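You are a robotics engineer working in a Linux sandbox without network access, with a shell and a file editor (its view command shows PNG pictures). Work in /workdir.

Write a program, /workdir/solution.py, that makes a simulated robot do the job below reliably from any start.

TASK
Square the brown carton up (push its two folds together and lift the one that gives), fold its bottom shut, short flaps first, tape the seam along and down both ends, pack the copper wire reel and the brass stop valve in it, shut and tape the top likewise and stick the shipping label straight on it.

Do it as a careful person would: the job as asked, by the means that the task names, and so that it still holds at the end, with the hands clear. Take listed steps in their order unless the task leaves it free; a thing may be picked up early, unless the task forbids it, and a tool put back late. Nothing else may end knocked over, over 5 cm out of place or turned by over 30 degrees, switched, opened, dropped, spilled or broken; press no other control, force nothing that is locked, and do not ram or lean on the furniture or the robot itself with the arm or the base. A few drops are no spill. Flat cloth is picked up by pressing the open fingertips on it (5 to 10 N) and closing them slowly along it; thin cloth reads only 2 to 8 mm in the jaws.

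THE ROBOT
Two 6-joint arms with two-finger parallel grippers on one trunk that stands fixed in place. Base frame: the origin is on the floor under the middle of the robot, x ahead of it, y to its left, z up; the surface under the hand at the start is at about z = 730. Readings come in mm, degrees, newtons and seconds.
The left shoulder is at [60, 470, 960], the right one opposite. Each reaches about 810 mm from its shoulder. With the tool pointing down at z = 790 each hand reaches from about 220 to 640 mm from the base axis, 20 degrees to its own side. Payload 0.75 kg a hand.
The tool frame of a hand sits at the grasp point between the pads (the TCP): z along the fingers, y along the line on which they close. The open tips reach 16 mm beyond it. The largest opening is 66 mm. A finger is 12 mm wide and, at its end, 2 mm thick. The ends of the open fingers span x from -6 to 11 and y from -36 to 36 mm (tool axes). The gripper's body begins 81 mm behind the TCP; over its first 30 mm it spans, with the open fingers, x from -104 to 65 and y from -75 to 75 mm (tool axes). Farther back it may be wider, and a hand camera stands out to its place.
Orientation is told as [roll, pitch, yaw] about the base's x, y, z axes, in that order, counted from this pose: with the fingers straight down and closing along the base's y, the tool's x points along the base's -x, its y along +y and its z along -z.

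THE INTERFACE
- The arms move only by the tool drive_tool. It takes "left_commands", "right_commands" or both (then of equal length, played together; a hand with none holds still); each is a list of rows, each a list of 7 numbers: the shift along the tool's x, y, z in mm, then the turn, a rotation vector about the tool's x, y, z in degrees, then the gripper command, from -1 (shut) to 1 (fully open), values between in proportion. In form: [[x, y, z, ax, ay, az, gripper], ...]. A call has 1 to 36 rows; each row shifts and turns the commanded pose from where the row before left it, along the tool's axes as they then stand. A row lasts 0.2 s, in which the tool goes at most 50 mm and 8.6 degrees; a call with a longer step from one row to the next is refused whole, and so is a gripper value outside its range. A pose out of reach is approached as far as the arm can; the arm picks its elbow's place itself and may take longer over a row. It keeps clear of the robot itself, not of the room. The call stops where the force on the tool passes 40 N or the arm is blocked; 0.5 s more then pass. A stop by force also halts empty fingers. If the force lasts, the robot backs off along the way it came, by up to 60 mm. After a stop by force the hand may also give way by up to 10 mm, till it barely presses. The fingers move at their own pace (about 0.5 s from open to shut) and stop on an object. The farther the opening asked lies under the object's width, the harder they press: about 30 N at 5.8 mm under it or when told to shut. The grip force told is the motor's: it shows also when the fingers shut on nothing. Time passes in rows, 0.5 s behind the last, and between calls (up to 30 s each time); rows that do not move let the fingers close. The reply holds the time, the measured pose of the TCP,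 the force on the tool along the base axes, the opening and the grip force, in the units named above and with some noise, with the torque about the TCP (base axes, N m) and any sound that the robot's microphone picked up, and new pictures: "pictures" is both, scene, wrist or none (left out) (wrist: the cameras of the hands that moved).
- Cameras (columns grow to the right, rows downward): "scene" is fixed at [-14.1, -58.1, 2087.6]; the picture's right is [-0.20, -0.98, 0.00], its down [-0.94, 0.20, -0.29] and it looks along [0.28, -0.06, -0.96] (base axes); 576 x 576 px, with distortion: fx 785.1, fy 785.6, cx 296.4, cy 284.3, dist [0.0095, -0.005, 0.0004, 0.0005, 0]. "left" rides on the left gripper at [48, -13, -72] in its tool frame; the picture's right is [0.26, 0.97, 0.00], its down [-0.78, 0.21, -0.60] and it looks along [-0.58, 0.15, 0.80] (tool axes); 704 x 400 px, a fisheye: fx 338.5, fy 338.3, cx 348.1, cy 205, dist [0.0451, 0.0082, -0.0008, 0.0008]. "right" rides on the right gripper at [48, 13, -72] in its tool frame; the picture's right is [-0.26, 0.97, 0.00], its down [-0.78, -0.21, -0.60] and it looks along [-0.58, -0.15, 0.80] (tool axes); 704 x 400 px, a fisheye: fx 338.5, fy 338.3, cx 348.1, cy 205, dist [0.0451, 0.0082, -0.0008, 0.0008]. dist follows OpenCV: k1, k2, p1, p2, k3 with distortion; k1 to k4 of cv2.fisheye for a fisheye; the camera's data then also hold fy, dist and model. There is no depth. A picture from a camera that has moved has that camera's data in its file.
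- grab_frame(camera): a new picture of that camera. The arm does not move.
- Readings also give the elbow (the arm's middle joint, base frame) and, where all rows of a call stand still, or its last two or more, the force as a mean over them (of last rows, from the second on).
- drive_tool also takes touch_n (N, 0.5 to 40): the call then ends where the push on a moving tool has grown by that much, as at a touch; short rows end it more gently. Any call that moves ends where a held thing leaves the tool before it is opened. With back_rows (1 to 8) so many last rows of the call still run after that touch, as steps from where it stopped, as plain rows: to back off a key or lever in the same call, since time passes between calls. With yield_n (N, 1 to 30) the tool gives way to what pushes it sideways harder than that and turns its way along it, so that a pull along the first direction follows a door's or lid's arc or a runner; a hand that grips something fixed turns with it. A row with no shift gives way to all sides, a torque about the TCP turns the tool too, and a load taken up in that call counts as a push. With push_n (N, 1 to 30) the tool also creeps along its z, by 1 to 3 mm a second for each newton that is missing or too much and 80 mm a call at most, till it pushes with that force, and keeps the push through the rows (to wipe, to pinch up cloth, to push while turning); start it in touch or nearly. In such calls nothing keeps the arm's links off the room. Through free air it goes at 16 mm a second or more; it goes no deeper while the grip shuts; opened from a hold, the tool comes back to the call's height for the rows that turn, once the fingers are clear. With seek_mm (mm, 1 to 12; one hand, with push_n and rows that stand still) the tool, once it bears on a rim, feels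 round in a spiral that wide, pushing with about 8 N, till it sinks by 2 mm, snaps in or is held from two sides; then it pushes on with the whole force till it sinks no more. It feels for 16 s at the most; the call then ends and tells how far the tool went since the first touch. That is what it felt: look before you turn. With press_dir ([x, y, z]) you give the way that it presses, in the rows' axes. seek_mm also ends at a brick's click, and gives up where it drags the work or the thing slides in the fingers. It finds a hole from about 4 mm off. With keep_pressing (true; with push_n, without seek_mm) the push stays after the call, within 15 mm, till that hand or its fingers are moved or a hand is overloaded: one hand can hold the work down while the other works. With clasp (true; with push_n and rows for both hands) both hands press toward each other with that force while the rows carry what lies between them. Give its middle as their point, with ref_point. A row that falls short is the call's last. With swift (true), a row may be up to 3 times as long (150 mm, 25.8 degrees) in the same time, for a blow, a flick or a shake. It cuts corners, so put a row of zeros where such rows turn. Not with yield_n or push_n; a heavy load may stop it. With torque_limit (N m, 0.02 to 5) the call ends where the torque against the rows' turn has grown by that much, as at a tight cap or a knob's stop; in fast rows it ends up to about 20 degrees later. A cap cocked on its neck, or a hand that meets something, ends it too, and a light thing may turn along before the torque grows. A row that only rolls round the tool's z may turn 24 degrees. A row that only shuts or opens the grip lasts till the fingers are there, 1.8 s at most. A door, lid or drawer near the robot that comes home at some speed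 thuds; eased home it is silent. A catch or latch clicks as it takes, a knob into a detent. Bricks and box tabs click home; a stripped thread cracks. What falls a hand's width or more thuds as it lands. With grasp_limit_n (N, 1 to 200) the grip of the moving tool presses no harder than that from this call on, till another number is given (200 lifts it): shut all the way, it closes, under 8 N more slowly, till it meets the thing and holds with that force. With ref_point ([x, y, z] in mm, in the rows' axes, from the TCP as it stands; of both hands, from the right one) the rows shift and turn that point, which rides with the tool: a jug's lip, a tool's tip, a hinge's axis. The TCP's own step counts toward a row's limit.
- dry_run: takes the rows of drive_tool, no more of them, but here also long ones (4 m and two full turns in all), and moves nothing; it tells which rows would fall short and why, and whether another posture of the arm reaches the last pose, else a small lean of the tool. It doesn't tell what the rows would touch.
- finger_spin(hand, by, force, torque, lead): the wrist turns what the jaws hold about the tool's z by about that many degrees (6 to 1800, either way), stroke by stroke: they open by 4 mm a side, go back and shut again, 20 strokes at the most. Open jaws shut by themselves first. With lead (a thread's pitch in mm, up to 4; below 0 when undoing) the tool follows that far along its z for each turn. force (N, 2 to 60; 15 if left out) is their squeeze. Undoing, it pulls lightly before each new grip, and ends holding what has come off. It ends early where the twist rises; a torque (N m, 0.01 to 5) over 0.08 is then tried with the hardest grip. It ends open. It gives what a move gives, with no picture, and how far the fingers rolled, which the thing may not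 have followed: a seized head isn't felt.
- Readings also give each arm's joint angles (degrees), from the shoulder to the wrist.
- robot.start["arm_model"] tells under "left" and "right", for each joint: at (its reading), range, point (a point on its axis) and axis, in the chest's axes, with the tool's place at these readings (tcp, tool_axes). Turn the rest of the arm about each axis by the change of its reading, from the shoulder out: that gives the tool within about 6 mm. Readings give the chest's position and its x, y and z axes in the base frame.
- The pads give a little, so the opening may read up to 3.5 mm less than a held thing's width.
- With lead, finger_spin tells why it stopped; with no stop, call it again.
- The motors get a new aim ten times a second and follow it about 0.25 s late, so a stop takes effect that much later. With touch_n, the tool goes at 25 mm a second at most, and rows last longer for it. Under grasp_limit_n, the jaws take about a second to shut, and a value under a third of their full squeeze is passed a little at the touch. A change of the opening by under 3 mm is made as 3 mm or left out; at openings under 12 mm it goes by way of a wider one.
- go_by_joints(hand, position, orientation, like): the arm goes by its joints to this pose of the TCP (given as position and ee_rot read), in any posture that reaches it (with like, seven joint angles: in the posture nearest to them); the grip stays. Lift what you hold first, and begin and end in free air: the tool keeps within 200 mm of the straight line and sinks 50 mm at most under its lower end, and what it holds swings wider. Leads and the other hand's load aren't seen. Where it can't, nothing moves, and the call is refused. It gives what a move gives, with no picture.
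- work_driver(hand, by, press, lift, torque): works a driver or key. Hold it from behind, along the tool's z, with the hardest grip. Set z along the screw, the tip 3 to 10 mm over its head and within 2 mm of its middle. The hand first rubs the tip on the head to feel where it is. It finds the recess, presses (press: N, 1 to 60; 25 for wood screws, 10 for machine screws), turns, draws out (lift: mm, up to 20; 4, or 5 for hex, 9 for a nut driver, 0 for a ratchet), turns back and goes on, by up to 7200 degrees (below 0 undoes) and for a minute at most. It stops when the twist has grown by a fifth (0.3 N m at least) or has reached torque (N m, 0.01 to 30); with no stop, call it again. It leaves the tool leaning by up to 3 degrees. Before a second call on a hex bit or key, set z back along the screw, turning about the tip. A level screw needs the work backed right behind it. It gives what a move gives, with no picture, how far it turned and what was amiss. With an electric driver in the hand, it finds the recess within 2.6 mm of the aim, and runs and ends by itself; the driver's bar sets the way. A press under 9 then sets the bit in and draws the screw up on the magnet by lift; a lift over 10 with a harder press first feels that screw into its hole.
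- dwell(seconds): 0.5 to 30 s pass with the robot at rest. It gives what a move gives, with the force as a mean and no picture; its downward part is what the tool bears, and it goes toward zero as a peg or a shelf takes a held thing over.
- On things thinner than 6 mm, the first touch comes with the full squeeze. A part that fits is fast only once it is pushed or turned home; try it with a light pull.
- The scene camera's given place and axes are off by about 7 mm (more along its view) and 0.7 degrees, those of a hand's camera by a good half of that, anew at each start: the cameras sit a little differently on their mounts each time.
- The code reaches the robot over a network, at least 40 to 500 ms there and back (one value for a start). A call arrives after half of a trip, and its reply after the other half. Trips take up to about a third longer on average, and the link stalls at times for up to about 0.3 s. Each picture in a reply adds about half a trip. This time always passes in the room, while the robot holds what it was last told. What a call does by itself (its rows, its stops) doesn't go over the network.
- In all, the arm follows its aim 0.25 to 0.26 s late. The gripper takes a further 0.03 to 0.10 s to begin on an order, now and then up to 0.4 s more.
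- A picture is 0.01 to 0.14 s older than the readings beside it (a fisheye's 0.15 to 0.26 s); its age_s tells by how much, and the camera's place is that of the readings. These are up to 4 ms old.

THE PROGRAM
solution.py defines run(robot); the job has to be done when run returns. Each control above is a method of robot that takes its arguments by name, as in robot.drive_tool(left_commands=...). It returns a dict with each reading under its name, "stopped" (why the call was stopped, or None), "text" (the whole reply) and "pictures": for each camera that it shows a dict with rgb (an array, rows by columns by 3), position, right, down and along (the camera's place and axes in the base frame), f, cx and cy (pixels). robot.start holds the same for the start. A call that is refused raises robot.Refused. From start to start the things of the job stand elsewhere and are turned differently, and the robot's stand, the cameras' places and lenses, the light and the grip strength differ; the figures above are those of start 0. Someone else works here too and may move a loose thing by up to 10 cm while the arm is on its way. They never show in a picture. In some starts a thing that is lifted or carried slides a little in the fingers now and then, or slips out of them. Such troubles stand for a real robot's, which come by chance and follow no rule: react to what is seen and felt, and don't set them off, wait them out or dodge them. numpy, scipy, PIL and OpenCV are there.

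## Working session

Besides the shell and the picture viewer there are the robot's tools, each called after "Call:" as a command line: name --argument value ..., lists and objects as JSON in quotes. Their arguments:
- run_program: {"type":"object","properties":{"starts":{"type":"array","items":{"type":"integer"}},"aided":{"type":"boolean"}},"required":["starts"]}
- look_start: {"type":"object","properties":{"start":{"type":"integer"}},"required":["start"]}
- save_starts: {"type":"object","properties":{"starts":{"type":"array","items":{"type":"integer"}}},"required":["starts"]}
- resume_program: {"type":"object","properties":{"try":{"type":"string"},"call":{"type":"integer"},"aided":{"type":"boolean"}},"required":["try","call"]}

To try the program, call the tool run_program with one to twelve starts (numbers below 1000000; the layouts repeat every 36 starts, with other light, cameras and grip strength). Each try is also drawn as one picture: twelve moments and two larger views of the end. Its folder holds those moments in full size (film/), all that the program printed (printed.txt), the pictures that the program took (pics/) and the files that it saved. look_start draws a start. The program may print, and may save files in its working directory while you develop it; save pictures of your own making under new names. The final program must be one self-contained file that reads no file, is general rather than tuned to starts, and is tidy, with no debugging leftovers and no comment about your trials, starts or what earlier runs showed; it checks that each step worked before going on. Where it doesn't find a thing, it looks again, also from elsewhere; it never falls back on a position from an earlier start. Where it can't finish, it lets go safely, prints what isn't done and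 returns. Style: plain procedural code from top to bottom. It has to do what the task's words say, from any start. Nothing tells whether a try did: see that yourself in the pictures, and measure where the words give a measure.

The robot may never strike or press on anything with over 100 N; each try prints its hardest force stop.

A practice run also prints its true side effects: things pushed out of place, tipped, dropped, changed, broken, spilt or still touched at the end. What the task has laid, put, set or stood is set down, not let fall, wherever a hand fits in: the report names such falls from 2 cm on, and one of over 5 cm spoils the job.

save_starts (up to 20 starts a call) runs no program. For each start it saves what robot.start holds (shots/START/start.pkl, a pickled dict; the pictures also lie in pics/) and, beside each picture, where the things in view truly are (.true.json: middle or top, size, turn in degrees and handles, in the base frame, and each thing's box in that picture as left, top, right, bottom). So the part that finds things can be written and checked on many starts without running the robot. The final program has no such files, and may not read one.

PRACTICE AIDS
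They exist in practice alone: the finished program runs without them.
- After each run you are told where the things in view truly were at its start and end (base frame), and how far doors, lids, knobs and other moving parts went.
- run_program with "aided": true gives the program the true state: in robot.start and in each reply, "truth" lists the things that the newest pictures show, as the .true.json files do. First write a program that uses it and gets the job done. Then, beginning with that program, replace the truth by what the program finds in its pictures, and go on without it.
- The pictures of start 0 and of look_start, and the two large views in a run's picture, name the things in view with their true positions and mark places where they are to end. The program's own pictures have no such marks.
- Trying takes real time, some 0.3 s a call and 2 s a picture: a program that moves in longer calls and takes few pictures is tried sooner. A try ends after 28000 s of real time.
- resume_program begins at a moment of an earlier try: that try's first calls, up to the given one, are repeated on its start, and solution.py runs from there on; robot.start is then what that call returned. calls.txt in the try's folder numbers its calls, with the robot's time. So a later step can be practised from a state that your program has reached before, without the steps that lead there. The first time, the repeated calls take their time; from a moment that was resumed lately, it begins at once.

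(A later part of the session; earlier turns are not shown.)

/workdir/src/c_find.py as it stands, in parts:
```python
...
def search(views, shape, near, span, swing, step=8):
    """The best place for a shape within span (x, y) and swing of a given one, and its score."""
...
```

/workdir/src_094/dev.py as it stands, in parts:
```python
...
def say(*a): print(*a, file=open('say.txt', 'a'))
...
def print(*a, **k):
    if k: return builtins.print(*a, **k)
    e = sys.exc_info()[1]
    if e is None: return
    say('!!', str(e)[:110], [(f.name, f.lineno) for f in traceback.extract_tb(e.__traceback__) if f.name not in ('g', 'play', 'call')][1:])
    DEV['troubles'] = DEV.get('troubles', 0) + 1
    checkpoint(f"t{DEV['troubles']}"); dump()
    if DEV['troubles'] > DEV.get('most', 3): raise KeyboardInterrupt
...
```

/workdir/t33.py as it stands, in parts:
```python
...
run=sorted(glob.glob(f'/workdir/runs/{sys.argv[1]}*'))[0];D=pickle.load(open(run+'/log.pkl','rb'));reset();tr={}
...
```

```bash
cd /workdir && cat t33.py t42.py; python3 t42.py 096; ls runs/096_start13 runs/096_start13/*/ | head -80
```

```text
"""t33.py RUN A B: fingertips in the true flat carton's axes"""
exec(open('/workdir/off.py').read())
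run=sorted(glob.glob(f'/workdir/runs/{sys.argv[1]}*'))[0];D=pickle.load(open(run+'/log.pkl','rb'));reset();tr={}
cps=sorted(pickle.load(open(f,'rb'))['moves'] for f in glob.glob(run+'/cp_*.pkl'));first=cps[0] if cps and cps[0]>2 else 0
for i,r in enumerate(D['log']):
    n=i+first
    for t in r.get('truth') or []: tr[t['name'].replace('brown carton ','')]=dict(t,n=n)
    if not int(sys.argv[2])<=n<=int(sys.argv[3]) or r['control'] in('grab_frame','start'): continue
    STATE['reply']=r
    for h in HANDS: ARM[h].update(r['arm'][h])
    c=tr['brown carton'];R=rot(Z,c['yaw']);o=np.r_[c['centre'][:2],TABLE]
    print(f"#{n}",c['centre'],c['yaw'],c['tilt'],tr['left wall'].get('now'),*[f"{h[0]} aim{((aimed(h)[0]+aimed(h)[1]@FOLD_EDGE-o)@R).round()} is{(actual(h,FOLD_EDGE)-o)@R} F{np.array(r[h+'_force']).round()}" for h in HANDS],r.get('heard') or '')
"""t42.py RUN: the opening of the carton in all starts"""
import sys,glob,re,subprocess
for d in sorted(glob.glob(f'/workdir/runs/{sys.argv[1]}*')):
    s=open(d+'/say.txt').read();print('####',d[14:],re.findall(r'feel_table #\d+ (.*)',s),re.findall(r'span #\d+ (.*)',s),[l[:90] for l in s.split('\n') if l.startswith(('!!','ERR','FAIL'))])
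    for n in re.findall(r'feel_table #(\d+)',s)[:1]:
        o=subprocess.run(['python3','t33.py',d[14:],n,str(int(n)+4)],capture_output=True,text=True).stdout
        for l in o.strip().split('\n'): print('   ',re.sub(r'\s+',' ',re.sub(r'aim\[[^\]]*\] |\[\d[^\]]*\] \S+ \d+ ','',l)).replace('.]',']').replace('. ',' '))
#### 096_start0 ['[-2.8, -0.6]'] ['367.6', '339.6', '162.1'] []
    #70 2.0 l is[-121 -11.4 7.5] F[-11 16 19] r is[269.7 -12.5 6.2] F[-9 -2 21] 
    #71 2.0 l is[-121.3 -12.3 5.1] F[-0 -0 3] r is[270.5 -13.4 8.6] F[ 1 0 -5] 
    #72 2.0 l is[-109.2 -14.8 4.9] F[ 1 -2 -1] r is[259.2 -9.2 7.9] F[ 4 -3 -3] 
    #73 2.3 l is[-109 -13.8 5.1] F[-1 19 -0] r is[258.5 -17.2 8.4] F[ -3 -16 1] 
    #74 46.7 l is[-108.2 -15.5 23.1] F[ 1 13 2] r is[221.9 -13.4 102.7] F[ -2 -12 4]
#### 096_start10 ['[-2.9, -2.3]'] ['370.1', '342.1', '163.1'] []
    #55 2.0 l is[-116.9 -11.1 8.8] F[-10 12 16] r is[273.6 -6.7 6.8] F[-8 -5 24] 
    #56 2.0 l is[-117.6 -11.7 4.6] F[-3 4 -1] r is[273.4 -7.8 8.3] F[ 1 -1 -5] 
    #57 2.0 l is[-108.5 -12.7 5 ] F[-2 4 1] r is[261.9 -4.7 7.3] F[-5 -4 4] 
    #58 2.0 l is[-108 -12.3 6.2] F[-1 19 2] r is[262 -5.6 6.6] F[ -7 -15 5] 
    #59 47.2 l is[-108 -11.8 29.7] F[ 3 14 3] r is[226.7 -13.7 100.4] F[ -3 -12 4]
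#### 096_start11 ['[-2.1, -2.4]'] ['369.0', '338.2', '162.9'] []
    #55 2.0 l is[-127.3 -11.2 6.8] F[-13 16 18] r is[265 -11.5 5.8] F[-12 -3 20] 
    #56 2.0 l is[-128.1 -12.6 4.8] F[ 4 -7 -1] r is[265.5 -9.4 10 ] F[ 3 0 -5] 
    #57 2.0 l is[-114.2 -14.3 4.6] F[ 4 -3 -1] r is[255.6 -3.7 9.8] F[-2 -2 2] 
    #58 2.6 l is[-114.2 -14 5.2] F[ 1 16 -1] r is[254.7 -4.6 9.3] F[ -2 -17 2] 
    #59 48.9 l is[-114.6 -12.3 28.4] F[ 1 11 2] r is[215.1 -7.5 103.9] F[ 1 -12 4]
#### 096_start12 ['[-0.5, -0.3]'] ['369.0', '345.3', '161.7'] []
    #54 2.0 l is[-122.6 -19.3 4.3] F[-11 13 22] r is[271.3 -19.5 5.1] F[-13 -11 26] 
    #55 2.0 l is[-122.5 -20.4 5 ] F[-1 2 9] r is[271.1 -18.7 7.3] F[ 0 0 -5] 
    #56 2.0 l is[-109.5 -17.7 5 ] F[1 1 1] r is[260.6 -17.9 6.6] F[-4 -5 2] 
    #57 2.0 l is[-108.7 -15.8 5.3] F[ 1 17 1] r is[260.3 -15 7 ] F[ -3 -17 3] 
    #58 42.3 l is[-108.6 -18 15.4] F[ 1 14 3] r is[226.6 -13.6 98 ] F[ -1 -13 3]
#### 096_start13 ['[-4.5, -1.4]'] ['370.1', '343.1', '123.9'] ["!! the carton has slipped from between the hands [('erect', 1894), ('square_up', 1581)]", '!! a move was cut short (stopped in row 7 (right hand): the force on the tool passed its l', "ERR KeyboardInterrupt() [('accomplish', 1947), ('print', 2064)]"]
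    #43 2.0 l is[-120.8 -12.3 9.8] F[-15 15 25] r is[271.7 -16.6 6.4] F[-15 -7 27] 
    #44 2.0 l is[-121.3 -12.8 5.2] F[ 6 -3 -3] r is[272.4 -16.6 8.3] F[ 2 -0 -4] 
    #45 2.0 l is[-110.6 -13 5 ] F[ 5 -1 -2] r is[261.4 -8.3 5.9] F[-5 -3 4] 
    #46 2.5 l is[-108.6 -10 4.9] F[ 6 14 -2] r is[261.5 -12.6 5.8] F[ -4 -17 6] 
    #47 46.5 l is[-107.7 -9.5 24.7] F[ 2 13 3] r is[227.3 -8.3 99.1] F[ -1 -11 3]
#### 096_start15 ['[0.2, 0.3]'] ['369.6', '342.2', '127.5'] ["!! the carton has slipped from between the hands [('erect', 1894), ('square_up', 1581)]", '!! moved #70 brown carton [540.0, 32.0, 856.0] -155.0 -> [573.0, -6.0, 878.0] -147.0 tilt ', '!! moved #73 brown carton [573.0, -6.0, 878.0] -147.0 -> [428.0, -17.0, 791.0] -118.0 tilt', "!! the flat carton is nowhere to be seen [('erect', 1893), ('make_room', 1545), ('find', 1", "ERR KeyboardInterrupt() [('accomplish', 1947), ('print', 2064)]"]
    #55 2.0 l is[-125.8 -13.9 4 ] F[-8 9 8] r is[267.5 -13 3.5] F[-8 -3 14] 
    #56 2.0 l is[-125.8 -13.8 4.8] F[ 6 -5 4] r is[265.8 -11.7 8.7] F[ 3 0 -6] 
    #57 2.0 l is[-113.3 -11.2 4.8] F[ 8 -4 2] r is[257.2 -12.9 6.7] F[-3 -3 4] 
    #58 2.0 l is[-112.6 -10.5 5.2] F[8 9 3] r is[257 -10.3 4.9] F[ -6 -16 4] 
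    #59 45.1 l is[-111.2 -10.9 18.1] F[-5 17 3] r is[221.3 -12.3 98.9] F[ -2 -10 1]
#### 096_start16 ['[-2.6, -0.6]'] ['367.0', '339.0', '162.3'] []
    #81 2.0 l is[-120.5 -14.4 7.4] F[-6 12 18] r is[271.9 -11.6 5.2] F[-10 -5 22] 
    #82 2.0 l is[-122.1 -16.6 4.9] F[ 4 -7 -3] r is[272.7 -12.1 8.2] F[ 0 1 -6] 
    #83 2.0 l is[-106.9 -15.7 4.6] F[ 4 -5 -4] r is[261.4 -11.6 7.1] F[ 3 -1 -2] 
    #84 2.1 l is[-106.4 -16 5.7] F[-1 15 -2] r is[260.6 -15.2 8.3] F[ -0 -13 -1] 
    #85 47.4 l is[-106.8 -15.9 27.7] F[ 1 12 3] r is[223.9 -11.8 102.1] F[ -2 -12 3]
#### 096_start17 ['[-2.0, -0.6]'] ['367.9', '339.6', '124.6'] ["!! the carton has slipped from between the hands [('erect', 1894), ('square_up', 1581)]", '!! moved #70 brown carton [553.0, 27.0, 856.0] -156.0 -> [555.0, 5.0, 875.0] -141.0 tilt 1', '!! moved #73 brown carton [555.0, 5.0, 875.0] -141.0 -> [283.0, -94.0, 888.0] -93.0 tilt 1', '!! moved #73 brass stop valve [321.0, 79.0, 750.0] 32.0 -> [304.0, 107.0, 746.0] 31.0 tilt', '!! moved #76 brown carton [282.0, -94.0, 887.0] -93.0 -> [490.0, -68.0, 824.0] -94.0 tilt ', "!! the flat carton is nowhere to be seen [('erect', 1893), ('make_room', 1545), ('find', 1", "ERR KeyboardInterrupt() [('accomplish', 1947), ('print', 2064)]"]
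    #55 2.0 l is[-120.3 -15.8 6.3] F[-11 12 13] r is[272 -16.5 5.8] F[-12 -6 25] 
    #56 2.0 l is[-120.6 -16.7 5.1] F[ 4 -4 5] r is[271.6 -15 8 ] F[ 3 0 -7] 
    #57 2.0 l is[-107.8 -13.6 5.2] F[ 5 -4 1] r is[261.9 -16.9 6.1] F[-3 -3 3] 
    #58 2.6 l is[-106.7 -13.5 5.1] F[ 3 13 -0] r is[261.2 -15.1 5.1] F[ -6 -15 2] 
    #59 47.6 l is[-105.7 -14.8 26.1] F[ 3 12 2] r is[225.6 -12.1 100.2] F[ -4 -11 3]
#### 096_start2 ['[-2.9, -2.1]'] ['369.0', '341.2', '161.4'] []
    #66 2.0 l is[-121.2 -13.6 8.2] F[-12 12 16] r is[270.6 -18.9 7.2] F[-19 -8 33] 
    #67 2.0 l is[-121.4 -15.8 5 ] F[ 8 -9 -0] r is[269.8 -18.6 10.1] F[ 3 -1 -4] 
    #68 2.0 l is[-109.5 -16.1 5.2] F[ 3 -2 0] r is[260.3 -18.7 6.5] F[-4 -4 3] 
    #69 2.0 l is[-109.9 -15 5.4] F[ 3 13 1] r is[259.1 -17.7 5.8] F[ -6 -14 5] 
    #70 46.1 l is[-108.6 -16.4 26.9] F[ 0 14 2] r is[224.7 -18.4 100 ] F[ -2 -11 2]
#### 096_start4 ['[0.8, 0.7]'] ['368.6', '341.0', '162.2'] []
    #79 2.0 l is[-127.1 -14.9 3.1] F[-8 11 10] r is[265.9 -9.8 3.4] F[-3 -1 6] 
    #80 2.0 l is[-127.2 -14.9 4.6] F[ 0 -2 4] r is[266 -7.3 9.7] F[ 3 -0 -4] 
    #81 2.0 l is[-111.2 -11.2 4.6] F[ 5 -5 2] r is[258.1 -8.6 8.3] F[-4 -2 3] 
    #82 2.0 l is[-110.2 -10.7 5.2] F[ 6 11 4] r is[258.3 -8.8 7.1] F[ -1 -14 3] 
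    #83 46.3 l is[-111.7 -8.8 22.7] F[ 2 12 2] r is[220 -7.9 101.9] F[ -2 -12 3]
#### 096_start8 ['[-0.4, 1.3]'] ['367.6', '341.2', '161.9'] []
    #57 2.0 l is[-121.6 -20.5 4.1] F[-11 14 10] r is[270.8 -17.9 4.2] F[-6 -0 10] 
    #58 2.0 l is[-121.6 -20.4 4.7] F[ 1 -2 4] r is[270.6 -19.3 8.2] F[ 1 -0 -5] 
    #59 2.0 l is[-108.7 -19.1 4.6] F[ 3 -3 0] r is[260 -17.2 6.8] F[-4 -2 4] 
    #60 2.0 l is[-107.7 -18.8 5.1] F[ 2 13 2] r is[259.9 -19.7 5 ] F[ -6 -13 4] 
    #61 45.0 l is[-107.7 -18.5 21.3] F[ 5 10 1] r is[224.3 -18.8 99.9] F[ -3 -10 2]
#### 096_start9 ['[-0.6, 0.9]'] ['368.6', '342.4', '162.5'] []
    #65 2.0 l is[-124.6 -19.6 4.1] F[-10 14 18] r is[268.4 -14.6 4.4] F[-3 -1 6] 
    #66 2.0 l is[-124.8 -19.8 4.7] F[ 3 -3 3] r is[269 -13.7 10.2] F[ 2 0 -5] 
    #67 2.0 l is[-111.2 -21.7 4.7] F[ 2 -2 2] r is[258.5 -10.1 7.1] F[-3 -6 3] 
    #68 2.0 l is[-110.2 -19.6 5.2] F[ 1 18 2] r is[258.3 -15.9 6.9] F[ -3 -17 7] 
    #69 45.1 l is[-111.5 -21.2 19.5] F[ 1 13 2] r is[221 -15.3 100.9] F[ -0 -11 4]
runs/096_start13:
calls.txt
cp_0.pkl
cp_1.pkl
cp_err.pkl
cp_t1.pkl
cp_t2.pkl
film
film.png
log.pkl
pics
printed.txt
say.txt
solution.py

runs/096_start13/film/:
00_0s.png
01_20s.png
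02_30s.png
03_69s.png
04_107s.png
05_132s.png
06_171s.png
07_187s.png
08_223s.png
09_243s.png
10_308s.png
11_322s.png

runs/096_start13/pics/:
000_left.json
000_left.png
000_right.json
000_right.png
000_scene.json
000_scene.png
005_left.json
005_left.png
006_right.json
006_right.png
009_left.json
009_left.png
010_right.json
010_right.png
012_left.json
012_left.png
013_right.json
013_right.png
016_left.json
016_left.png
017_right.json
017_right.png
020_left.json
020_left.png
021_right.json
021_right.png
022_scene.json
022_scene.png
024_left.json
024_left.png
025_right.json
025_right.png
026_scene.json
026_scene.png
028_left.json
028_left.png
029_right.json
029_right.png
032_left.json
032_left.png
033_right.json
033_right.png
035_left.json
035_left.png
036_right.json
036_right.png
042_left.json
042_left.png
043_right.json
043_right.png
```

```bash
cd /workdir && for s in 13 15 17 12 9; do echo == $s; grep -E "place|spot flat" runs/096_start$s/say.txt | head -8; done; python3 t33.py 096_start13 46 52; python3 t33.py 096_start15 58 63;  python3 t33.py 096_start17 58 63; python3 t33.py 096_start12 57 63; sed -n 44,54p runs/096_start13/calls.txt | cut -c1-200
```

```text
== 13
   spot flat carton [409. -45. -94.] err [1.0, -2.0, -0.5] sc 0.66
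   work_place #33 [ 415. -110.    0.] m25
   standing_place #33 [ 395. -125.   25.] m18
   spot flat carton [411. -44. -94.] err [3.1, -1.0, -0.5] sc 0.55
   spot flat carton [408. -45. -94.] err [-0.3, -2.3, -0.5] sc 0.51
   work_place #83 [ 415. -110.    0.] m25
   standing_place #83 [ 395. -125.   25.] m18
   spot flat carton False  sc 0.15
== 15
   spot flat carton [498. -58. -90.] err [2.1, 1.9, -0.1] sc 0.59
   work_place #33 [ 415. -110.    0.] m25
   standing_place #33 [ 380. -125.   25.] m18
   spot flat carton [498. -57. -90.] err [2.4, 3.3, 0.0] sc 0.51
   squaring_place #38 [ 410. -130. -105.] m15
   spot flat carton [496. -55. -90.] err [0.0, 4.7, 0.2] sc 0.52
   spot flat carton [ 426. -122. -103.] err [2.5, 3.2, 0.3] sc 0.52
   spot flat carton [ 428. -123. -102.] err [3.5, 2.2, 0.5] sc 0.48
== 17
   spot flat carton [471. -81. -90.] err [0.6, -1.1, 0.0] sc 0.70
   work_place #33 [ 415. -110.    0.] m25
   standing_place #33 [ 395. -125.   25.] m18
   spot flat carton [471. -81. -90.] err [0.9, -1.1, 0.1] sc 0.55
   squaring_place #38 [ 400. -120. -105.] m15
   spot flat carton [471. -80. -90.] err [1.2, -0.4, -0.2] sc 0.61
   spot flat carton [ 409. -117. -104.] err [-0.1, -0.2, -0.2] sc 0.63
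   spot flat carton [ 409. -118. -104.] err [-0.1, -1.3, -0.4] sc 0.58
== 12
   spot flat carton [349. -12. -74.] err [-2.8, -0.3, -0.6] sc 0.70
   work_place #33 [415. -35.   0.] m25
   standing_place #33 [ 395. -125.   25.] m18
   spot flat carton [349. -12. -74.] err [-3.1, 0.0, -0.5] sc 0.58
   squaring_place #37 [370.  20. -95.] m9
   spot flat carton [348. -12. -74.] err [-3.8, 0.0, -0.7] sc 0.52
   spot flat carton [371.  16. -94.] err [-2.3, -0.1, -0.1] sc 0.61
   spot flat carton [371.  15. -94.] err [-2.0, -0.8, -0.1] sc 0.60
== 9
   spot flat carton [ 433.  -53. -102.] err [-1.2, 2.4, 0.0] sc 0.57
   work_place #33 [ 415. -110.    0.] m25
   standing_place #33 [ 395. -125.   25.] m18
   spot flat carton [ 434.  -51. -102.] err [-0.2, 3.8, -0.2] sc 0.48
   squaring_place #37 [350. -70. -90.] m15
   spot flat carton [ 430.  -51. -101.] err [-4.0, 4.2, 0.7] sc 0.51
   spot flat carton [359. -67. -91.] err [-0.4, 1.1, -0.3] sc 0.50
   spot flat carton [354. -64. -91.] err [-4.5, 3.5, 0.2] sc 0.48
#46 [409.0, -27.0, 736.0] -94.0 2 2.5 l aim[-105.  -12.    4.] is[-108.6  -10.     4.9] F[ 6. 14. -2.] r aim[265. -15.   4.] is[261.5 -12.6   5.8] F[ -4. -17.   6.] 
#47 [412.0, -47.0, 745.0] -96.0 7 46.5 l aim[-107.  -20.    6.] is[-107.7   -9.5   24.7] F[ 2. 13.  3.] r aim[229. -11. 102.] is[227.3  -8.3  99.1] F[ -1. -11.   3.] 
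#48 [383.0, 11.0, 1107.0] -88.0 67 55.9 l aim[ 56.  10. 243.] is[ 74.4 -19.3 247.4] F[ 6. -5. -3.] r aim[216.   4. 243.] is[194.5  -8.6 247.2] F[2. 1. 2.] 
#49 [383.0, 14.0, 1107.0] -88.0 65 54.3 l aim[ 59.  10. 249.] is[ 77.9 -19.1 253. ] F[ 6. -7. -4.] r aim[219.   4. 249.] is[199.8  -9.6 251.6] F[1. 0. 2.] 
#50 [593.0, -220.0, 840.0] -177.0 180 44.1 l aim[ 189. -185.  253.] is[ 217.8 -167.2  254. ] F[ 2. -2.  3.] r aim[197. -25. 253.] is[209.9 -43.9 253.2] F[1. 1. 1.] thud
#51 [593.0, -220.0, 840.0] -177.0 180 44.1 l aim[ 189. -185.  253.] is[ 218.7 -167.8  251.9] F[-0.  0.  2.] r aim[197. -25. 253.] is[210.2 -44.2 252.3] F[-1. -1.  2.] 
#52 [593.0, -220.0, 840.0] -177.0 180 44.1 l aim[ 186. -203.  311.] is[ 186.7 -203.4  310.5] F[ 1. -1. -4.] r aim[197. -25. 253.] is[210.2 -44.2 252.1] F[-0. -0.  3.] 
#58 [427.0, -108.0, 734.0] -103.0 1 2.0 l aim[-109.  -14.    4.] is[-112.6  -10.5    5.2] F[8. 9. 3.] r aim[261. -12.   4.] is[257.  -10.3   4.9] F[ -6. -16.   4.] 
#59 [424.0, -127.0, 742.0] -103.0 5 45.1 l aim[-111.  -15.    6.] is[-111.2  -10.9   18.1] F[-5. 17.  3.] r aim[225. -13. 102.] is[221.3 -12.3  98.9] F[ -2. -10.   1.] 
#60 [371.0, 3.0, 1073.0] -90.0 62 59.8 l aim[ 48.   9. 236.] is[ 53.5   1.  240. ] F[ 3.  6. -3.] r aim[208.   9. 236.] is[200.7   2.7 238.5] F[ 2. -8.  0.] 
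#61 [356.0, 11.0, 1103.0] -87.0 63 53.1 l aim[ 57.  21. 249.] is[ 73.2  -5.4 255.5] F[ 6. -7. -3.] r aim[217.  13. 249.] is[199.   -1.1 251.4] F[ 1. -1.  2.] 
#62 [540.0, 32.0, 856.0] -155.0 90 44.0 l aim[178.   2. 253.] is[210.4   5.8 253. ] F[ 2. -2.  0.] r aim[245. 147. 253.] is[250.3 126.8 253. ] F[1. 1. 2.] thud
#63 [540.0, 32.0, 856.0] -155.0 90 44.0 l aim[178.   2. 253.] is[210.4   5.5 251.6] F[ 1. -1.  0.] r aim[245. 147. 253.] is[251.1 126.3 252.3] F[ 0. -0.  0.] 
#58 [412.0, -101.0, 736.0] -104.0 2 2.6 l aim[-104.  -15.    4.] is[-106.7  -13.5    5.1] F[ 3. 13. -0.] r aim[266. -16.   4.] is[261.2 -15.1   5.1] F[ -6. -15.   2.] 
#59 [412.0, -123.0, 746.0] -106.0 7 47.6 l aim[-108.  -24.    6.] is[-105.7  -14.8   26.1] F[ 3. 12.  2.] r aim[228. -13. 102.] is[225.6 -12.1 100.2] F[ -4. -11.   3.] 
#60 [396.0, 4.0, 1074.0] -86.0 64 60.1 l aim[ 49.  -4. 234.] is[ 56.5 -14.6 237.7] F[-2. 12. -3.] r aim[209. -16. 234.] is[202.1 -19.1 236.1] F[  0. -12.  -6.] 
#61 [381.0, 16.0, 1106.0] -86.0 64 54.2 l aim[ 62.  10. 249.] is[ 79.6 -18.3 254.3] F[ 6. -6. -3.] r aim[222.  -1. 249.] is[201.3 -15.7 253.2] F[0. 1. 2.] 
#62 [553.0, 27.0, 856.0] -156.0 90 46.7 l aim[174.   1. 253.] is[207.6   6.7 254.5] F[ 2. -1.  2.] r aim[239. 148. 253.] is[245.8 125.1 254.3] F[0. 1. 2.] thud
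#63 [553.0, 27.0, 856.0] -156.0 90 46.7 l aim[174.   1. 253.] is[208.4   6.4 252.6] F[-1.  1.  2.] r aim[239. 148. 253.] is[246.5 125.  253.3] F[-1.  0.  2.] 
#57 [374.0, 32.0, 733.0] -94.0 1 2.0 l aim[-107.  -18.    4.] is[-108.7  -15.8    5.3] F[ 1. 17.  1.] r aim[263. -19.   4.] is[260.3 -15.    7. ] F[ -3. -17.   3.] 
#58 [376.0, 13.0, 738.0] -95.0 3 42.3 l aim[-108.  -23.    6.] is[-108.6  -18.    15.4] F[ 1. 14.  3.] r aim[228. -18. 102.] is[226.6 -13.6  98. ] F[ -1. -13.   3.] 
#59 [410.0, -125.0, 887.0] -90.0 43 135.0 l aim[-80. -15. 234.] is[-79.5 -17.8 233.6] F[-1. 14. -5.] r aim[ 80. -15. 234.] is[ 79.4 -13.7 235.3] F[  1. -13.  -6.] 
#60 [411.0, -124.0, 902.0] -90.0 45 135.0 l aim[-79. -16. 249.] is[-78.2 -17.8 250.2] F[ 6.  8. -2.] r aim[ 81. -16. 249.] is[ 82.4 -13.6 248.4] F[  2. -13.   2.] 
#61 [321.0, -123.0, 971.0] -134.0 90 135.0 l aim[-108.   -1.  253.] is[-109.    -0.8  254.5] F[ 2. 10.  3.] r aim[  8. 110. 253.] is[  8.1 111.2 251.7] F[  1. -12.   0.] 
#62 [320.0, -123.0, 970.0] -134.0 90 135.0 l aim[-108.   -0.  253.] is[-108.8   -0.8  253.1] F[ 1. 12.  4.] r aim[  7. 111. 253.] is[  7.8 111.2 250.1] F[  1. -13.  -1.] 
#63 [329.0, -89.0, 862.0] -160.0 90 135.0 l aim[-110.   -1.  144.] is[-110.8   -2.6  146.7] F[-0. 14.  4.] r aim[  8. 112. 144.] is[  7.9 112.6 142.3] F[ -8. -10.   4.] 
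44 112.6 s drive_tool
45 115.3 s drive_tool
46 117.5 s drive_tool
47 124.3 s drive_tool
48 132.4 s drive_tool
49 134.0 s drive_tool
50 138.8 s drive_tool
51 147.4 s dwell
52 150.7 s drive_tool
53 153.9 s drive_tool
54 158.8 s drive_tool
```

View /workdir/runs/096_start13/film.png

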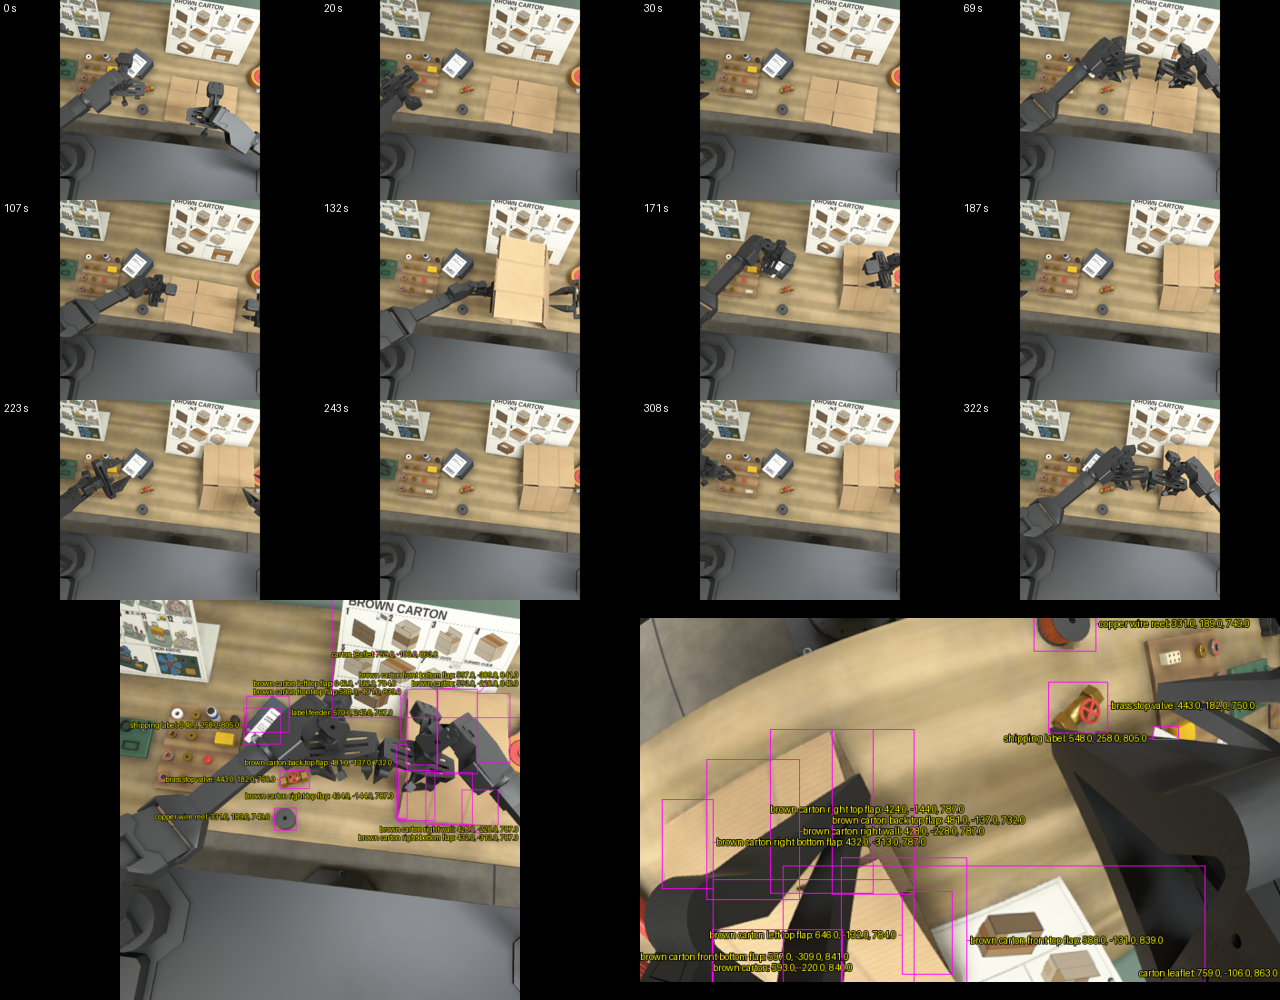

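```bash
cd /workdir && cat > t43.py <<'EOF'
"""t43.py RUNS: place and result of each squaring"""
import sys,glob,re
for r in sys.argv[1:]:
  for d in sorted(glob.glob(f'/workdir/runs/{r}*')):
    try: s=open(d+'/say.txt').read()
    except: continue
    last=None;out=[]
    for l in s.split('\n'):
        m=re.search(r'spot flat carton (\[.*?\]) err (\[.*?\])',l)
        if m: last=m[1]+m[2]
        m=re.search(r'standing_place #\d+ (\[.*?\])',l)
        if m: st=m[1]
        m=re.search(r'span #\d+ (.*)',l)
        if m: out.append(float(m[1]))
        if m and float(m[1])<200: print(d[14:],last,st if 'st' in dir() else '',out);out=[]
EOF
python3 t43.py 07 08 09; grep -n "def square_up" -A32 src_094/f_job.py
```

```text
074_start0 [ 376. -163.  -91.][4.2, -0.8, -0.3] [ 380. -125.   30.] [368.0, 342.0, 162.5]
074_start3 [ 392. -152.  -84.][5.1, 1.6, 0.7] [ 380. -125.   25.] [368.7, 341.0, 161.0]
074_start4 [ 397. -138.  -96.][3.9, 2.7, 0.3] [ 395. -200.   30.] [369.6, 342.7, 163.0]
074_start5 [431. -99. -97.][2.3, 3.0, 0.1] [ 380. -125.   25.] [368.4, 339.3, 163.4]
093_start0 [ 374. -161.  -91.][4.5, -1.4, 0.3] [ 380. -125.   30.] [368.8, 342.0, 162.4]
093_start4 [ 386. -150. -101.][3.8, 1.3, 0.3] [ 395. -200.   30.] [368.8, 341.2, 162.5]
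093_start5 [430. -99. -98.][3.3, 3.0, 0.1] [ 380. -125.   25.] [368.9, 340.0, 161.9]
093_start6 [ 387. -151. -101.][-5.1, -4.0, -0.6] [ 380. -200.   30.] [362.0, 303.4, 126.2]
093_start6 [ 387. -148. -101.][-3.5, -2.6, -0.9] [ 380. -200.   30.] [317.6, 361.1, 299.1, 123.8]
094_start5 [ 433. -102.  -95.][3.4, 3.6, -0.3] [ 380. -125.   25.] [368.6, 341.0, 161.9]
094_start6 [ 370. -161.  -99.][-3.4, -1.7, -0.7] [ 380. -200.   30.] [368.8, 341.4, 162.0]
094_start7 [ 392. -124.  -88.][0.7, 2.9, 0.6] [ 395. -125.   25.] [368.4, 340.0, 161.0]
094_start8 [ 399. -172. -105.][-0.8, 0.9, 0.3] [ 380. -170.   25.] [368.3, 340.9, 162.4]
095_start14 [ 407. -115.  -95.][-1.1, 0.2, -0.1] [ 395. -155.   25.] [369.6, 341.5, 162.7]
095_start9 [355. -71. -89.][-1.8, 2.0, -0.0] [ 395. -125.   25.] [369.7, 345.4, 163.0]
096_start0 [ 377. -162.  -91.][3.5, -1.1, -0.2] [ 380. -125.   30.] [367.6, 339.6, 162.1]
096_start10 [ 408. -135. -105.][3.6, -5.2, -0.0] [ 395. -125.   25.] [370.1, 342.1, 163.1]
096_start11 [ 397. -120.  -90.][5.2, 5.0, 0.2] [ 380. -140.   25.] [369.0, 338.2, 162.9]
096_start12 [371.  15. -94.][-2.0, -0.8, -0.1] [ 395. -125.   25.] [369.0, 345.3, 161.7]
096_start13 [408. -45. -94.][-0.3, -2.3, -0.5] [ 395. -125.   25.] [370.1, 343.1, 123.9]
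096_start15 [ 428. -123. -102.][3.5, 2.2, 0.5] [ 380. -125.   25.] [369.6, 342.2, 127.5]
096_start16 [ 329. -148.  -90.][1.9, -1.3, 0.3] [ 380. -230.   30.] [367.0, 339.0, 162.3]
096_start17 [ 409. -118. -104.][-0.1, -1.3, -0.4] [ 395. -125.   25.] [367.9, 339.6, 124.6]
096_start2 [ 423. -111. -104.][0.1, -2.0, -0.5] [ 395. -125.   25.] [369.0, 341.2, 161.4]
096_start4 [ 390. -149.  -99.][4.6, 3.4, 0.2] [ 395. -200.   30.] [368.6, 341.0, 162.2]
096_start8 [ 397. -170. -105.][-1.8, -1.3, -0.2] [ 380. -170.   25.] [367.6, 341.2, 161.9]
096_start9 [357. -67. -90.][-0.5, 2.1, 0.8] [ 395. -125.   25.] [368.6, 342.4, 162.5]
77:def square_up():
78-    flat, stand = THINGS["flat carton"], STATE["stand"]
79-    way = opening_way(flat, stand)
80-    for hand in HANDS:
81-        set_jaws(hand, 40, 0)
82-    approach(*unzip([beside_folds(flat, 70, 20)] + way))
83-    if has_moved("flat carton", photograph(*HANDS, "scene")):
84-        raise Trouble("the carton has been moved")
85-    feel_table(flat)
86-    go(*pressed(beside_folds(flat, -1, -6), 2.5, 1), step=2)
87-    go(*pressed(way[0], 3, 1), still=2, lead=False)
88-    if span() < 364:
89-        raise Trouble("a hand has slipped over its fold")
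90-    go(*unzip([pressed(pair, force, 0) for pair, force in zip(way[1:4], (3, 2, 0))]), step=4, still=2, lead=False)
91-    if abs(span() - 342) > 16:
92-        raise Trouble("the carton did not open")
93-    del ROOM["flat carton"]
94-    go(*unzip(way[4:]), step=10, turn=4, still=2)
95-    turning, lowering, leaving = standing_way(stand)
96-    go(*unzip(turning), step=12)
97-    call("dwell", seconds=8)
98-    if abs(span() - 160) > 15:
99-        raise Trouble("the carton has slipped from between the hands")
100-    go(*unzip(lowering), step=8, still=1)
101-    go(*unzip(leaving), step=8)
102-    note_carton(place=stand, waist=UPSIDE_DOWN, shear=10, flaps=np.zeros(4), lying=False, taped=False)
103-    look_at_carton()
104-
105-
106-def fold_end_flaps():
107-    for side in (1, 0):
108-        for tries_left in (3, 2, 1, 0):
109-            if CARTON["flaps"][side] > 79:
```

```bash
cd /workdir && cat > t44.py <<'EOF'
"""t44.py RUNS: state at the first squeeze and after the first stage"""
import sys,glob,re,subprocess
for r in sys.argv[1:]:
  for d in sorted(glob.glob(f'/workdir/runs/{r}*')):
    s=open(d+'/say.txt').read();sp=re.findall(r'span #(\d+) (.*)',s)
    for k in range(2,len(sp)):
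        if float(sp[k][1])<200:
            o=subprocess.run(['python3','t33.py',d[14:],sp[k-2][0],sp[k-1][0]],capture_output=True,text=True).stdout
            print(d[14:],sp[k][1],' | '.join(re.sub(r'\s+',' ',re.sub(r'aim\[[^\]]*\] |\[\d[^\]]*\] \S+ ','',l)).replace('.]',']').replace('. ',' ') for l in o.strip().split('\n')))
EOF
python3 t44.py 074 093 094 095; cat mk.py
```

```text
074_start0 162.5 #70 1 2.0 l is[-108.3 -12 5.6] F[-0 20 3] r is 3 -19 -3]  | #71 3 44.8 l is[-108.6 -11.5 16.6] F[ 2 10 1] r is-2 -12 3]
074_start3 161.0 #59 0 2.0 l is[-109.3 -8.3 4.9] F[ 1 17 3] r is 4 -19 -3]  | #60 3 45.5 l is[-109.8 -7 15.7] F[ 1 11 2] r is 0 -13 5]
074_start4 163.0 #87 0 2.0 l is[-110.9 -10.5 5.3] F[ 4 14 3] r is-5 -18 2]  | #88 3 45.2 l is[-111.2 -9.6 17.7] F[ 2 12 1] r is-1 -13 3]
074_start5 163.4 #79 0 2.0 l is[-112 -11.3 5.5] F[-2 19 1] r is-2 -16 -3]  | #80 3 47.5 l is[-112.3 -10.1 16.8] F[ 2 12 2] r is-3 -11 4]
093_start0 162.4 #72 0 2.0 l is[-109 -6.6 5 ] F[ 4 17 6] r is 3 -19 -3]  | #73 3 45.0 l is[-108.8 -7.3 16.6] F[ 1 12 2] r is-2 -12 4]
093_start4 162.5 #81 0 2.0 l is[-110.6 -9.4 5.9] F[ 5 14 2] r is-4 -16 -2]  | #82 4 46.0 l is[-111.5 -9 18.1] F[ 4 11 1] r is-2 -11 2]
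093_start5 161.9 #68 0 2.1 l is[-112.3 -10.7 5.6] F[ 4 13 -0] r is-0 -16 -3]  | #69 3 46.8 l is[-113.1 -9.5 16.5] F[ 2 11 2] r is-1 -10 2]
093_start6 126.2 #81 0 2.0 l is[-99.9 -22.7 10.6] F[ 3 13 6] r is-3 -15 1]  | #82 15 2.0 l is[-43.4 -33.3 33 ] Fis-5 -5]
093_start6 123.8 #209 1 2.0 l is[-99.9 -18.8 10.9] F[ 4 13 5] r is-3 -16 -6]  | #210 16 2.0 l is[-39.5 -30.4 35 ] Fis0 -5 -5]
094_start5 161.9 #57 0 2.0 l is[-112.6 -6.7 4.9] F[ 1 17 6] r is 0 -14 1]  | #58 3 45.6 l is[-112.6 -7.1 15 ] F[-1 12 2] r is-1 -11 3]
094_start6 162.0 #127 0 2.0 l is[-106.8 -11.7 5.3] F[ 6 14 8] r is-3 -16 -2]  | #128 3 45.8 l is[-107.8 -12.5 16.5] F[ 1 14 2] r is-3 -12 3]
094_start7 161.0 #57 0 2.0 l is[-110.7 -10.5 5 ] F[ 2 17 8] r is 2 -16 -3]  | #58 3 46.1 l is[-111.4 -11.2 16.6] F[ 0 11 3] r is-0 -12 3]
094_start8 162.4 #142 0 2.0 l is[-107 -16.1 5.1] F[ 0 17 6] r is-7 -14 1]  | #143 4 45.1 l is[-107.9 -16.4 17.4] F[ 4 11 1] r is-3 -11 1]
095_start14 162.7 #68 0 2.0 l is[-107.7 -9 5.1] F[ 2 19 8] r is-0 -15 -2]  | #69 3 46.0 l is[-108.4 -8.9 17 ] F[ 2 12 2] r is-0 -12 4]
095_start9 163.0 #157 0 2.0 l is[-111 -10 5.1] F[ 0 20 9] r is-1 -16 2]  | #158 3 43.4 l is[-111.2 -10 13.6] F[ 2 15 2] r is-1 -14 6]
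"""mk.py [RUN TAG] [key=value ...] [extra.py ...] -> solution.py (dev build)"""
import sys,glob,base64,zlib,pickle
a=sys.argv[1:];s=''.join(open(f).read() for f in sorted(glob.glob('/workdir/src/[a-z]_*.py')))+open('/workdir/src/dev.py').read()
if a and a[0][:3].isdigit():
    run=sorted(glob.glob(f'/workdir/runs/{a[0]}*'))[0];b=open(f'{run}/cp_{a[1]}.pkl','rb').read();a=a[2:]
    s+=f"DEV['resume'] = {base64.b64encode(zlib.compress(b))!r}\n";print('resume',run[9:],'call',pickle.loads(b)['moves'])
for x in a: s+=f"DEV[{x.split('=')[0]!r}] = {x.split('=')[1]}\n" if '=' in x else open(x).read()
compile(s,'solution.py','exec');open('/workdir/solution.py','w').write(s)
```

```bash
cd /workdir && sed -i "s/|\\\\\[\\\\d\[^\\\\\]\]\*\\\\\] \\\\S+ /|(?<=\\\\d )\\\\[\\\\d[^\\\\]]*\\\\] \\\\S+ /" t44.py && grep -n "re.sub" t44.py | cut -c1-220; python3 t44.py 074 093 094 095 096 | cut -c1-230
```

```text
2:import sys,glob,re,subprocess
9:            print(d[14:],sp[k][1],' | '.join(re.sub(r'\s+',' ',re.sub(r'aim\[[^\]]*\] |(?<=\d )\[\d[^\]]*\] \S+ ','',l)).replace('.]',']').replace('. ',' ') for l in o.strip().split('\n')))
074_start0 162.5 #70 1 2.0 l is[-108.3 -12 5.6] F[-0 20 3] r is[259.7 -10.4 6.1] F[ 3 -19 -3]  | #71 3 44.8 l is[-108.6 -11.5 16.6] F[ 2 10 1] r is[222.3 -14.8 102.9] F[ -2 -12 3]
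074_start3 161.0 #59 0 2.0 l is[-109.3 -8.3 4.9] F[ 1 17 3] r is[259.4 -9.3 5.6] F[ 4 -19 -3]  | #60 3 45.5 l is[-109.8 -7 15.7] F[ 1 11 2] r is[219.6 -10.7 103.9] F[ 0 -13 5]
074_start4 163.0 #87 0 2.0 l is[-110.9 -10.5 5.3] F[ 4 14 3] r is[258.8 -11.3 6.9] F[ -5 -18 2]  | #88 3 45.2 l is[-111.2 -9.6 17.7] F[ 2 12 1] r is[220.7 -10.1 102.9] F[ -1 -13 3]
074_start5 163.4 #79 0 2.0 l is[-112 -11.3 5.5] F[-2 19 1] r is[256.5 -9.3 7.3] F[ -2 -16 -3]  | #80 3 47.5 l is[-112.3 -10.1 16.8] F[ 2 12 2] r is[214.5 -10.9 107.8] F[ -3 -11 4]
093_start0 162.4 #72 0 2.0 l is[-109 -6.6 5 ] F[ 4 17 6] r is[259.7 -14.1 5.8] F[ 3 -19 -3]  | #73 3 45.0 l is[-108.8 -7.3 16.6] F[ 1 12 2] r is[222 -11.9 102.9] F[ -2 -12 4]
093_start4 162.5 #81 0 2.0 l is[-110.6 -9.4 5.9] F[ 5 14 2] r is[258.2 -9.2 6.6] F[ -4 -16 -2]  | #82 4 46.0 l is[-111.5 -9 18.1] F[ 4 11 1] r is[218.7 -6.6 104.2] F[ -2 -11 2]
093_start5 161.9 #68 0 2.1 l is[-112.3 -10.7 5.6] F[ 4 13 -0] r is[256.6 -10.1 8.1] F[ -0 -16 -3]  | #69 3 46.8 l is[-113.1 -9.5 16.5] F[ 2 11 2] r is[214.7 -10.1 106.6] F[ -1 -10 2]
093_start6 126.2 #81 0 2.0 l is[-99.9 -22.7 10.6] F[ 3 13 6] r is[262.1 -24.2 6.3] F[ -3 -15 1]  | #82 15 2.0 l is[-43.4 -33.3 33 ] F[2 4 6] r is[252.3 -25.2 100.2] F[-1 -5 -5]
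093_start6 123.8 #209 1 2.0 l is[-99.9 -18.8 10.9] F[ 4 13 5] r is[261.2 -22.6 8.6] F[ -3 -16 -6]  | #210 16 2.0 l is[-39.5 -30.4 35 ] F[0 4 6] r is[250.9 -19.3 106 ] F[ 0 -5 -5]
094_start5 161.9 #57 0 2.0 l is[-112.6 -6.7 4.9] F[ 1 17 6] r is[256 -10.3 7.8] F[ 0 -14 1]  | #58 3 45.6 l is[-112.6 -7.1 15 ] F[-1 12 2] r is[216.3 -4.7 104.9] F[ -1 -11 3]
094_start6 162.0 #127 0 2.0 l is[-106.8 -11.7 5.3] F[ 6 14 8] r is[261.9 -21.4 6.6] F[ -3 -16 -2]  | #128 3 45.8 l is[-107.8 -12.5 16.5] F[ 1 14 2] r is[222 -13.8 104.8] F[ -3 -12 3]
094_start7 161.0 #57 0 2.0 l is[-110.7 -10.5 5 ] F[ 2 17 8] r is[257.7 -12.7 6.5] F[ 2 -16 -3]  | #58 3 46.1 l is[-111.4 -11.2 16.6] F[ 0 11 3] r is[216.9 -5.6 105 ] F[ -0 -12 3]
094_start8 162.4 #142 0 2.0 l is[-107 -16.1 5.1] F[ 0 17 6] r is[261.2 -24.8 6.5] F[ -7 -14 1]  | #143 4 45.1 l is[-107.9 -16.4 17.4] F[ 4 11 1] r is[222.3 -18.3 102.2] F[ -3 -11 1]
095_start14 162.7 #68 0 2.0 l is[-107.7 -9 5.1] F[ 2 19 8] r is[261.8 -15 6.9] F[ -0 -15 -2]  | #69 3 46.0 l is[-108.4 -8.9 17 ] F[ 2 12 2] r is[221.6 -10.9 104.9] F[ -0 -12 4]
095_start9 163.0 #157 0 2.0 l is[-111 -10 5.1] F[ 0 20 9] r is[258.6 -12.1 6.9] F[ -1 -16 2]  | #158 3 43.4 l is[-111.2 -10 13.6] F[ 2 15 2] r is[222.7 -12.5 101.6] F[ -1 -14 6]
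096_start0 162.1 #73 0 2.3 l is[-109 -13.8 5.1] F[-1 19 -0] r is[258.5 -17.2 8.4] F[ -3 -16 1]  | #74 5 46.7 l is[-108.2 -15.5 23.1] F[ 1 13 2] r is[221.9 -13.4 102.7] F[ -2 -12 4]
096_start10 163.1 #58 1 2.0 l is[-108 -12.3 6.2] F[-1 19 2] r is[262 -5.6 6.6] F[ -7 -15 5]  | #59 7 47.2 l is[-108 -11.8 29.7] F[ 3 14 3] r is[226.7 -13.7 100.4] F[ -3 -12 4]
096_start11 162.9 #58 0 2.6 l is[-114.2 -14 5.2] F[ 1 16 -1] r is[254.7 -4.6 9.3] F[ -2 -17 2]  | #59 6 48.9 l is[-114.6 -12.3 28.4] F[ 1 11 2] r is[215.1 -7.5 103.9] F[ 1 -12 4]
096_start12 161.7 #57 1 2.0 l is[-108.7 -15.8 5.3] F[ 1 17 1] r is[260.3 -15 7 ] F[ -3 -17 3]  | #58 3 42.3 l is[-108.6 -18 15.4] F[ 1 14 3] r is[226.6 -13.6 98 ] F[ -1 -13 3]
096_start13 123.9 #46 2 2.5 l is[-108.6 -10 4.9] F[ 6 14 -2] r is[261.5 -12.6 5.8] F[ -4 -17 6]  | #47 7 46.5 l is[-107.7 -9.5 24.7] F[ 2 13 3] r is[227.3 -8.3 99.1] F[ -1 -11 3]
096_start15 127.5 #58 1 2.0 l is[-112.6 -10.5 5.2] F[8 9 3] r is[257 -10.3 4.9] F[ -6 -16 4]  | #59 5 45.1 l is[-111.2 -10.9 18.1] F[-5 17 3] r is[221.3 -12.3 98.9] F[ -2 -10 1]
096_start16 162.3 #84 1 2.1 l is[-106.4 -16 5.7] F[-1 15 -2] r is[260.6 -15.2 8.3] F[ -0 -13 -1]  | #85 6 47.4 l is[-106.8 -15.9 27.7] F[ 1 12 3] r is[223.9 -11.8 102.1] F[ -2 -12 3]
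096_start17 124.6 #58 2 2.6 l is[-106.7 -13.5 5.1] F[ 3 13 -0] r is[261.2 -15.1 5.1] F[ -6 -15 2]  | #59 7 47.6 l is[-105.7 -14.8 26.1] F[ 3 12 2] r is[225.6 -12.1 100.2] F[ -4 -11 3]
096_start2 161.4 #69 1 2.0 l is[-109.9 -15 5.4] F[ 3 13 1] r is[259.1 -17.7 5.8] F[ -6 -14 5]  | #70 6 46.1 l is[-108.6 -16.4 26.9] F[ 0 14 2] r is[224.7 -18.4 100 ] F[ -2 -11 2]
096_start4 162.2 #82 0 2.0 l is[-110.2 -10.7 5.2] F[ 6 11 4] r is[258.3 -8.8 7.1] F[ -1 -14 3]  | #83 5 46.3 l is[-111.7 -8.8 22.7] F[ 2 12 2] r is[220 -7.9 101.9] F[ -2 -12 3]
096_start8 161.9 #60 0 2.0 l is[-107.7 -18.8 5.1] F[ 2 13 2] r is[259.9 -19.7 5 ] F[ -6 -13 4]  | #61 4 45.0 l is[-107.7 -18.5 21.3] F[ 5 10 1] r is[224.3 -18.8 99.9] F[ -3 -10 2]
096_start9 162.5 #68 0 2.0 l is[-110.2 -19.6 5.2] F[ 1 18 2] r is[258.3 -15.9 6.9] F[ -3 -17 7]  | #69 4 45.1 l is[-111.5 -21.2 19.5] F[ 1 13 2] r is[221 -15.3 100.9] F[ -0 -11 4]
```

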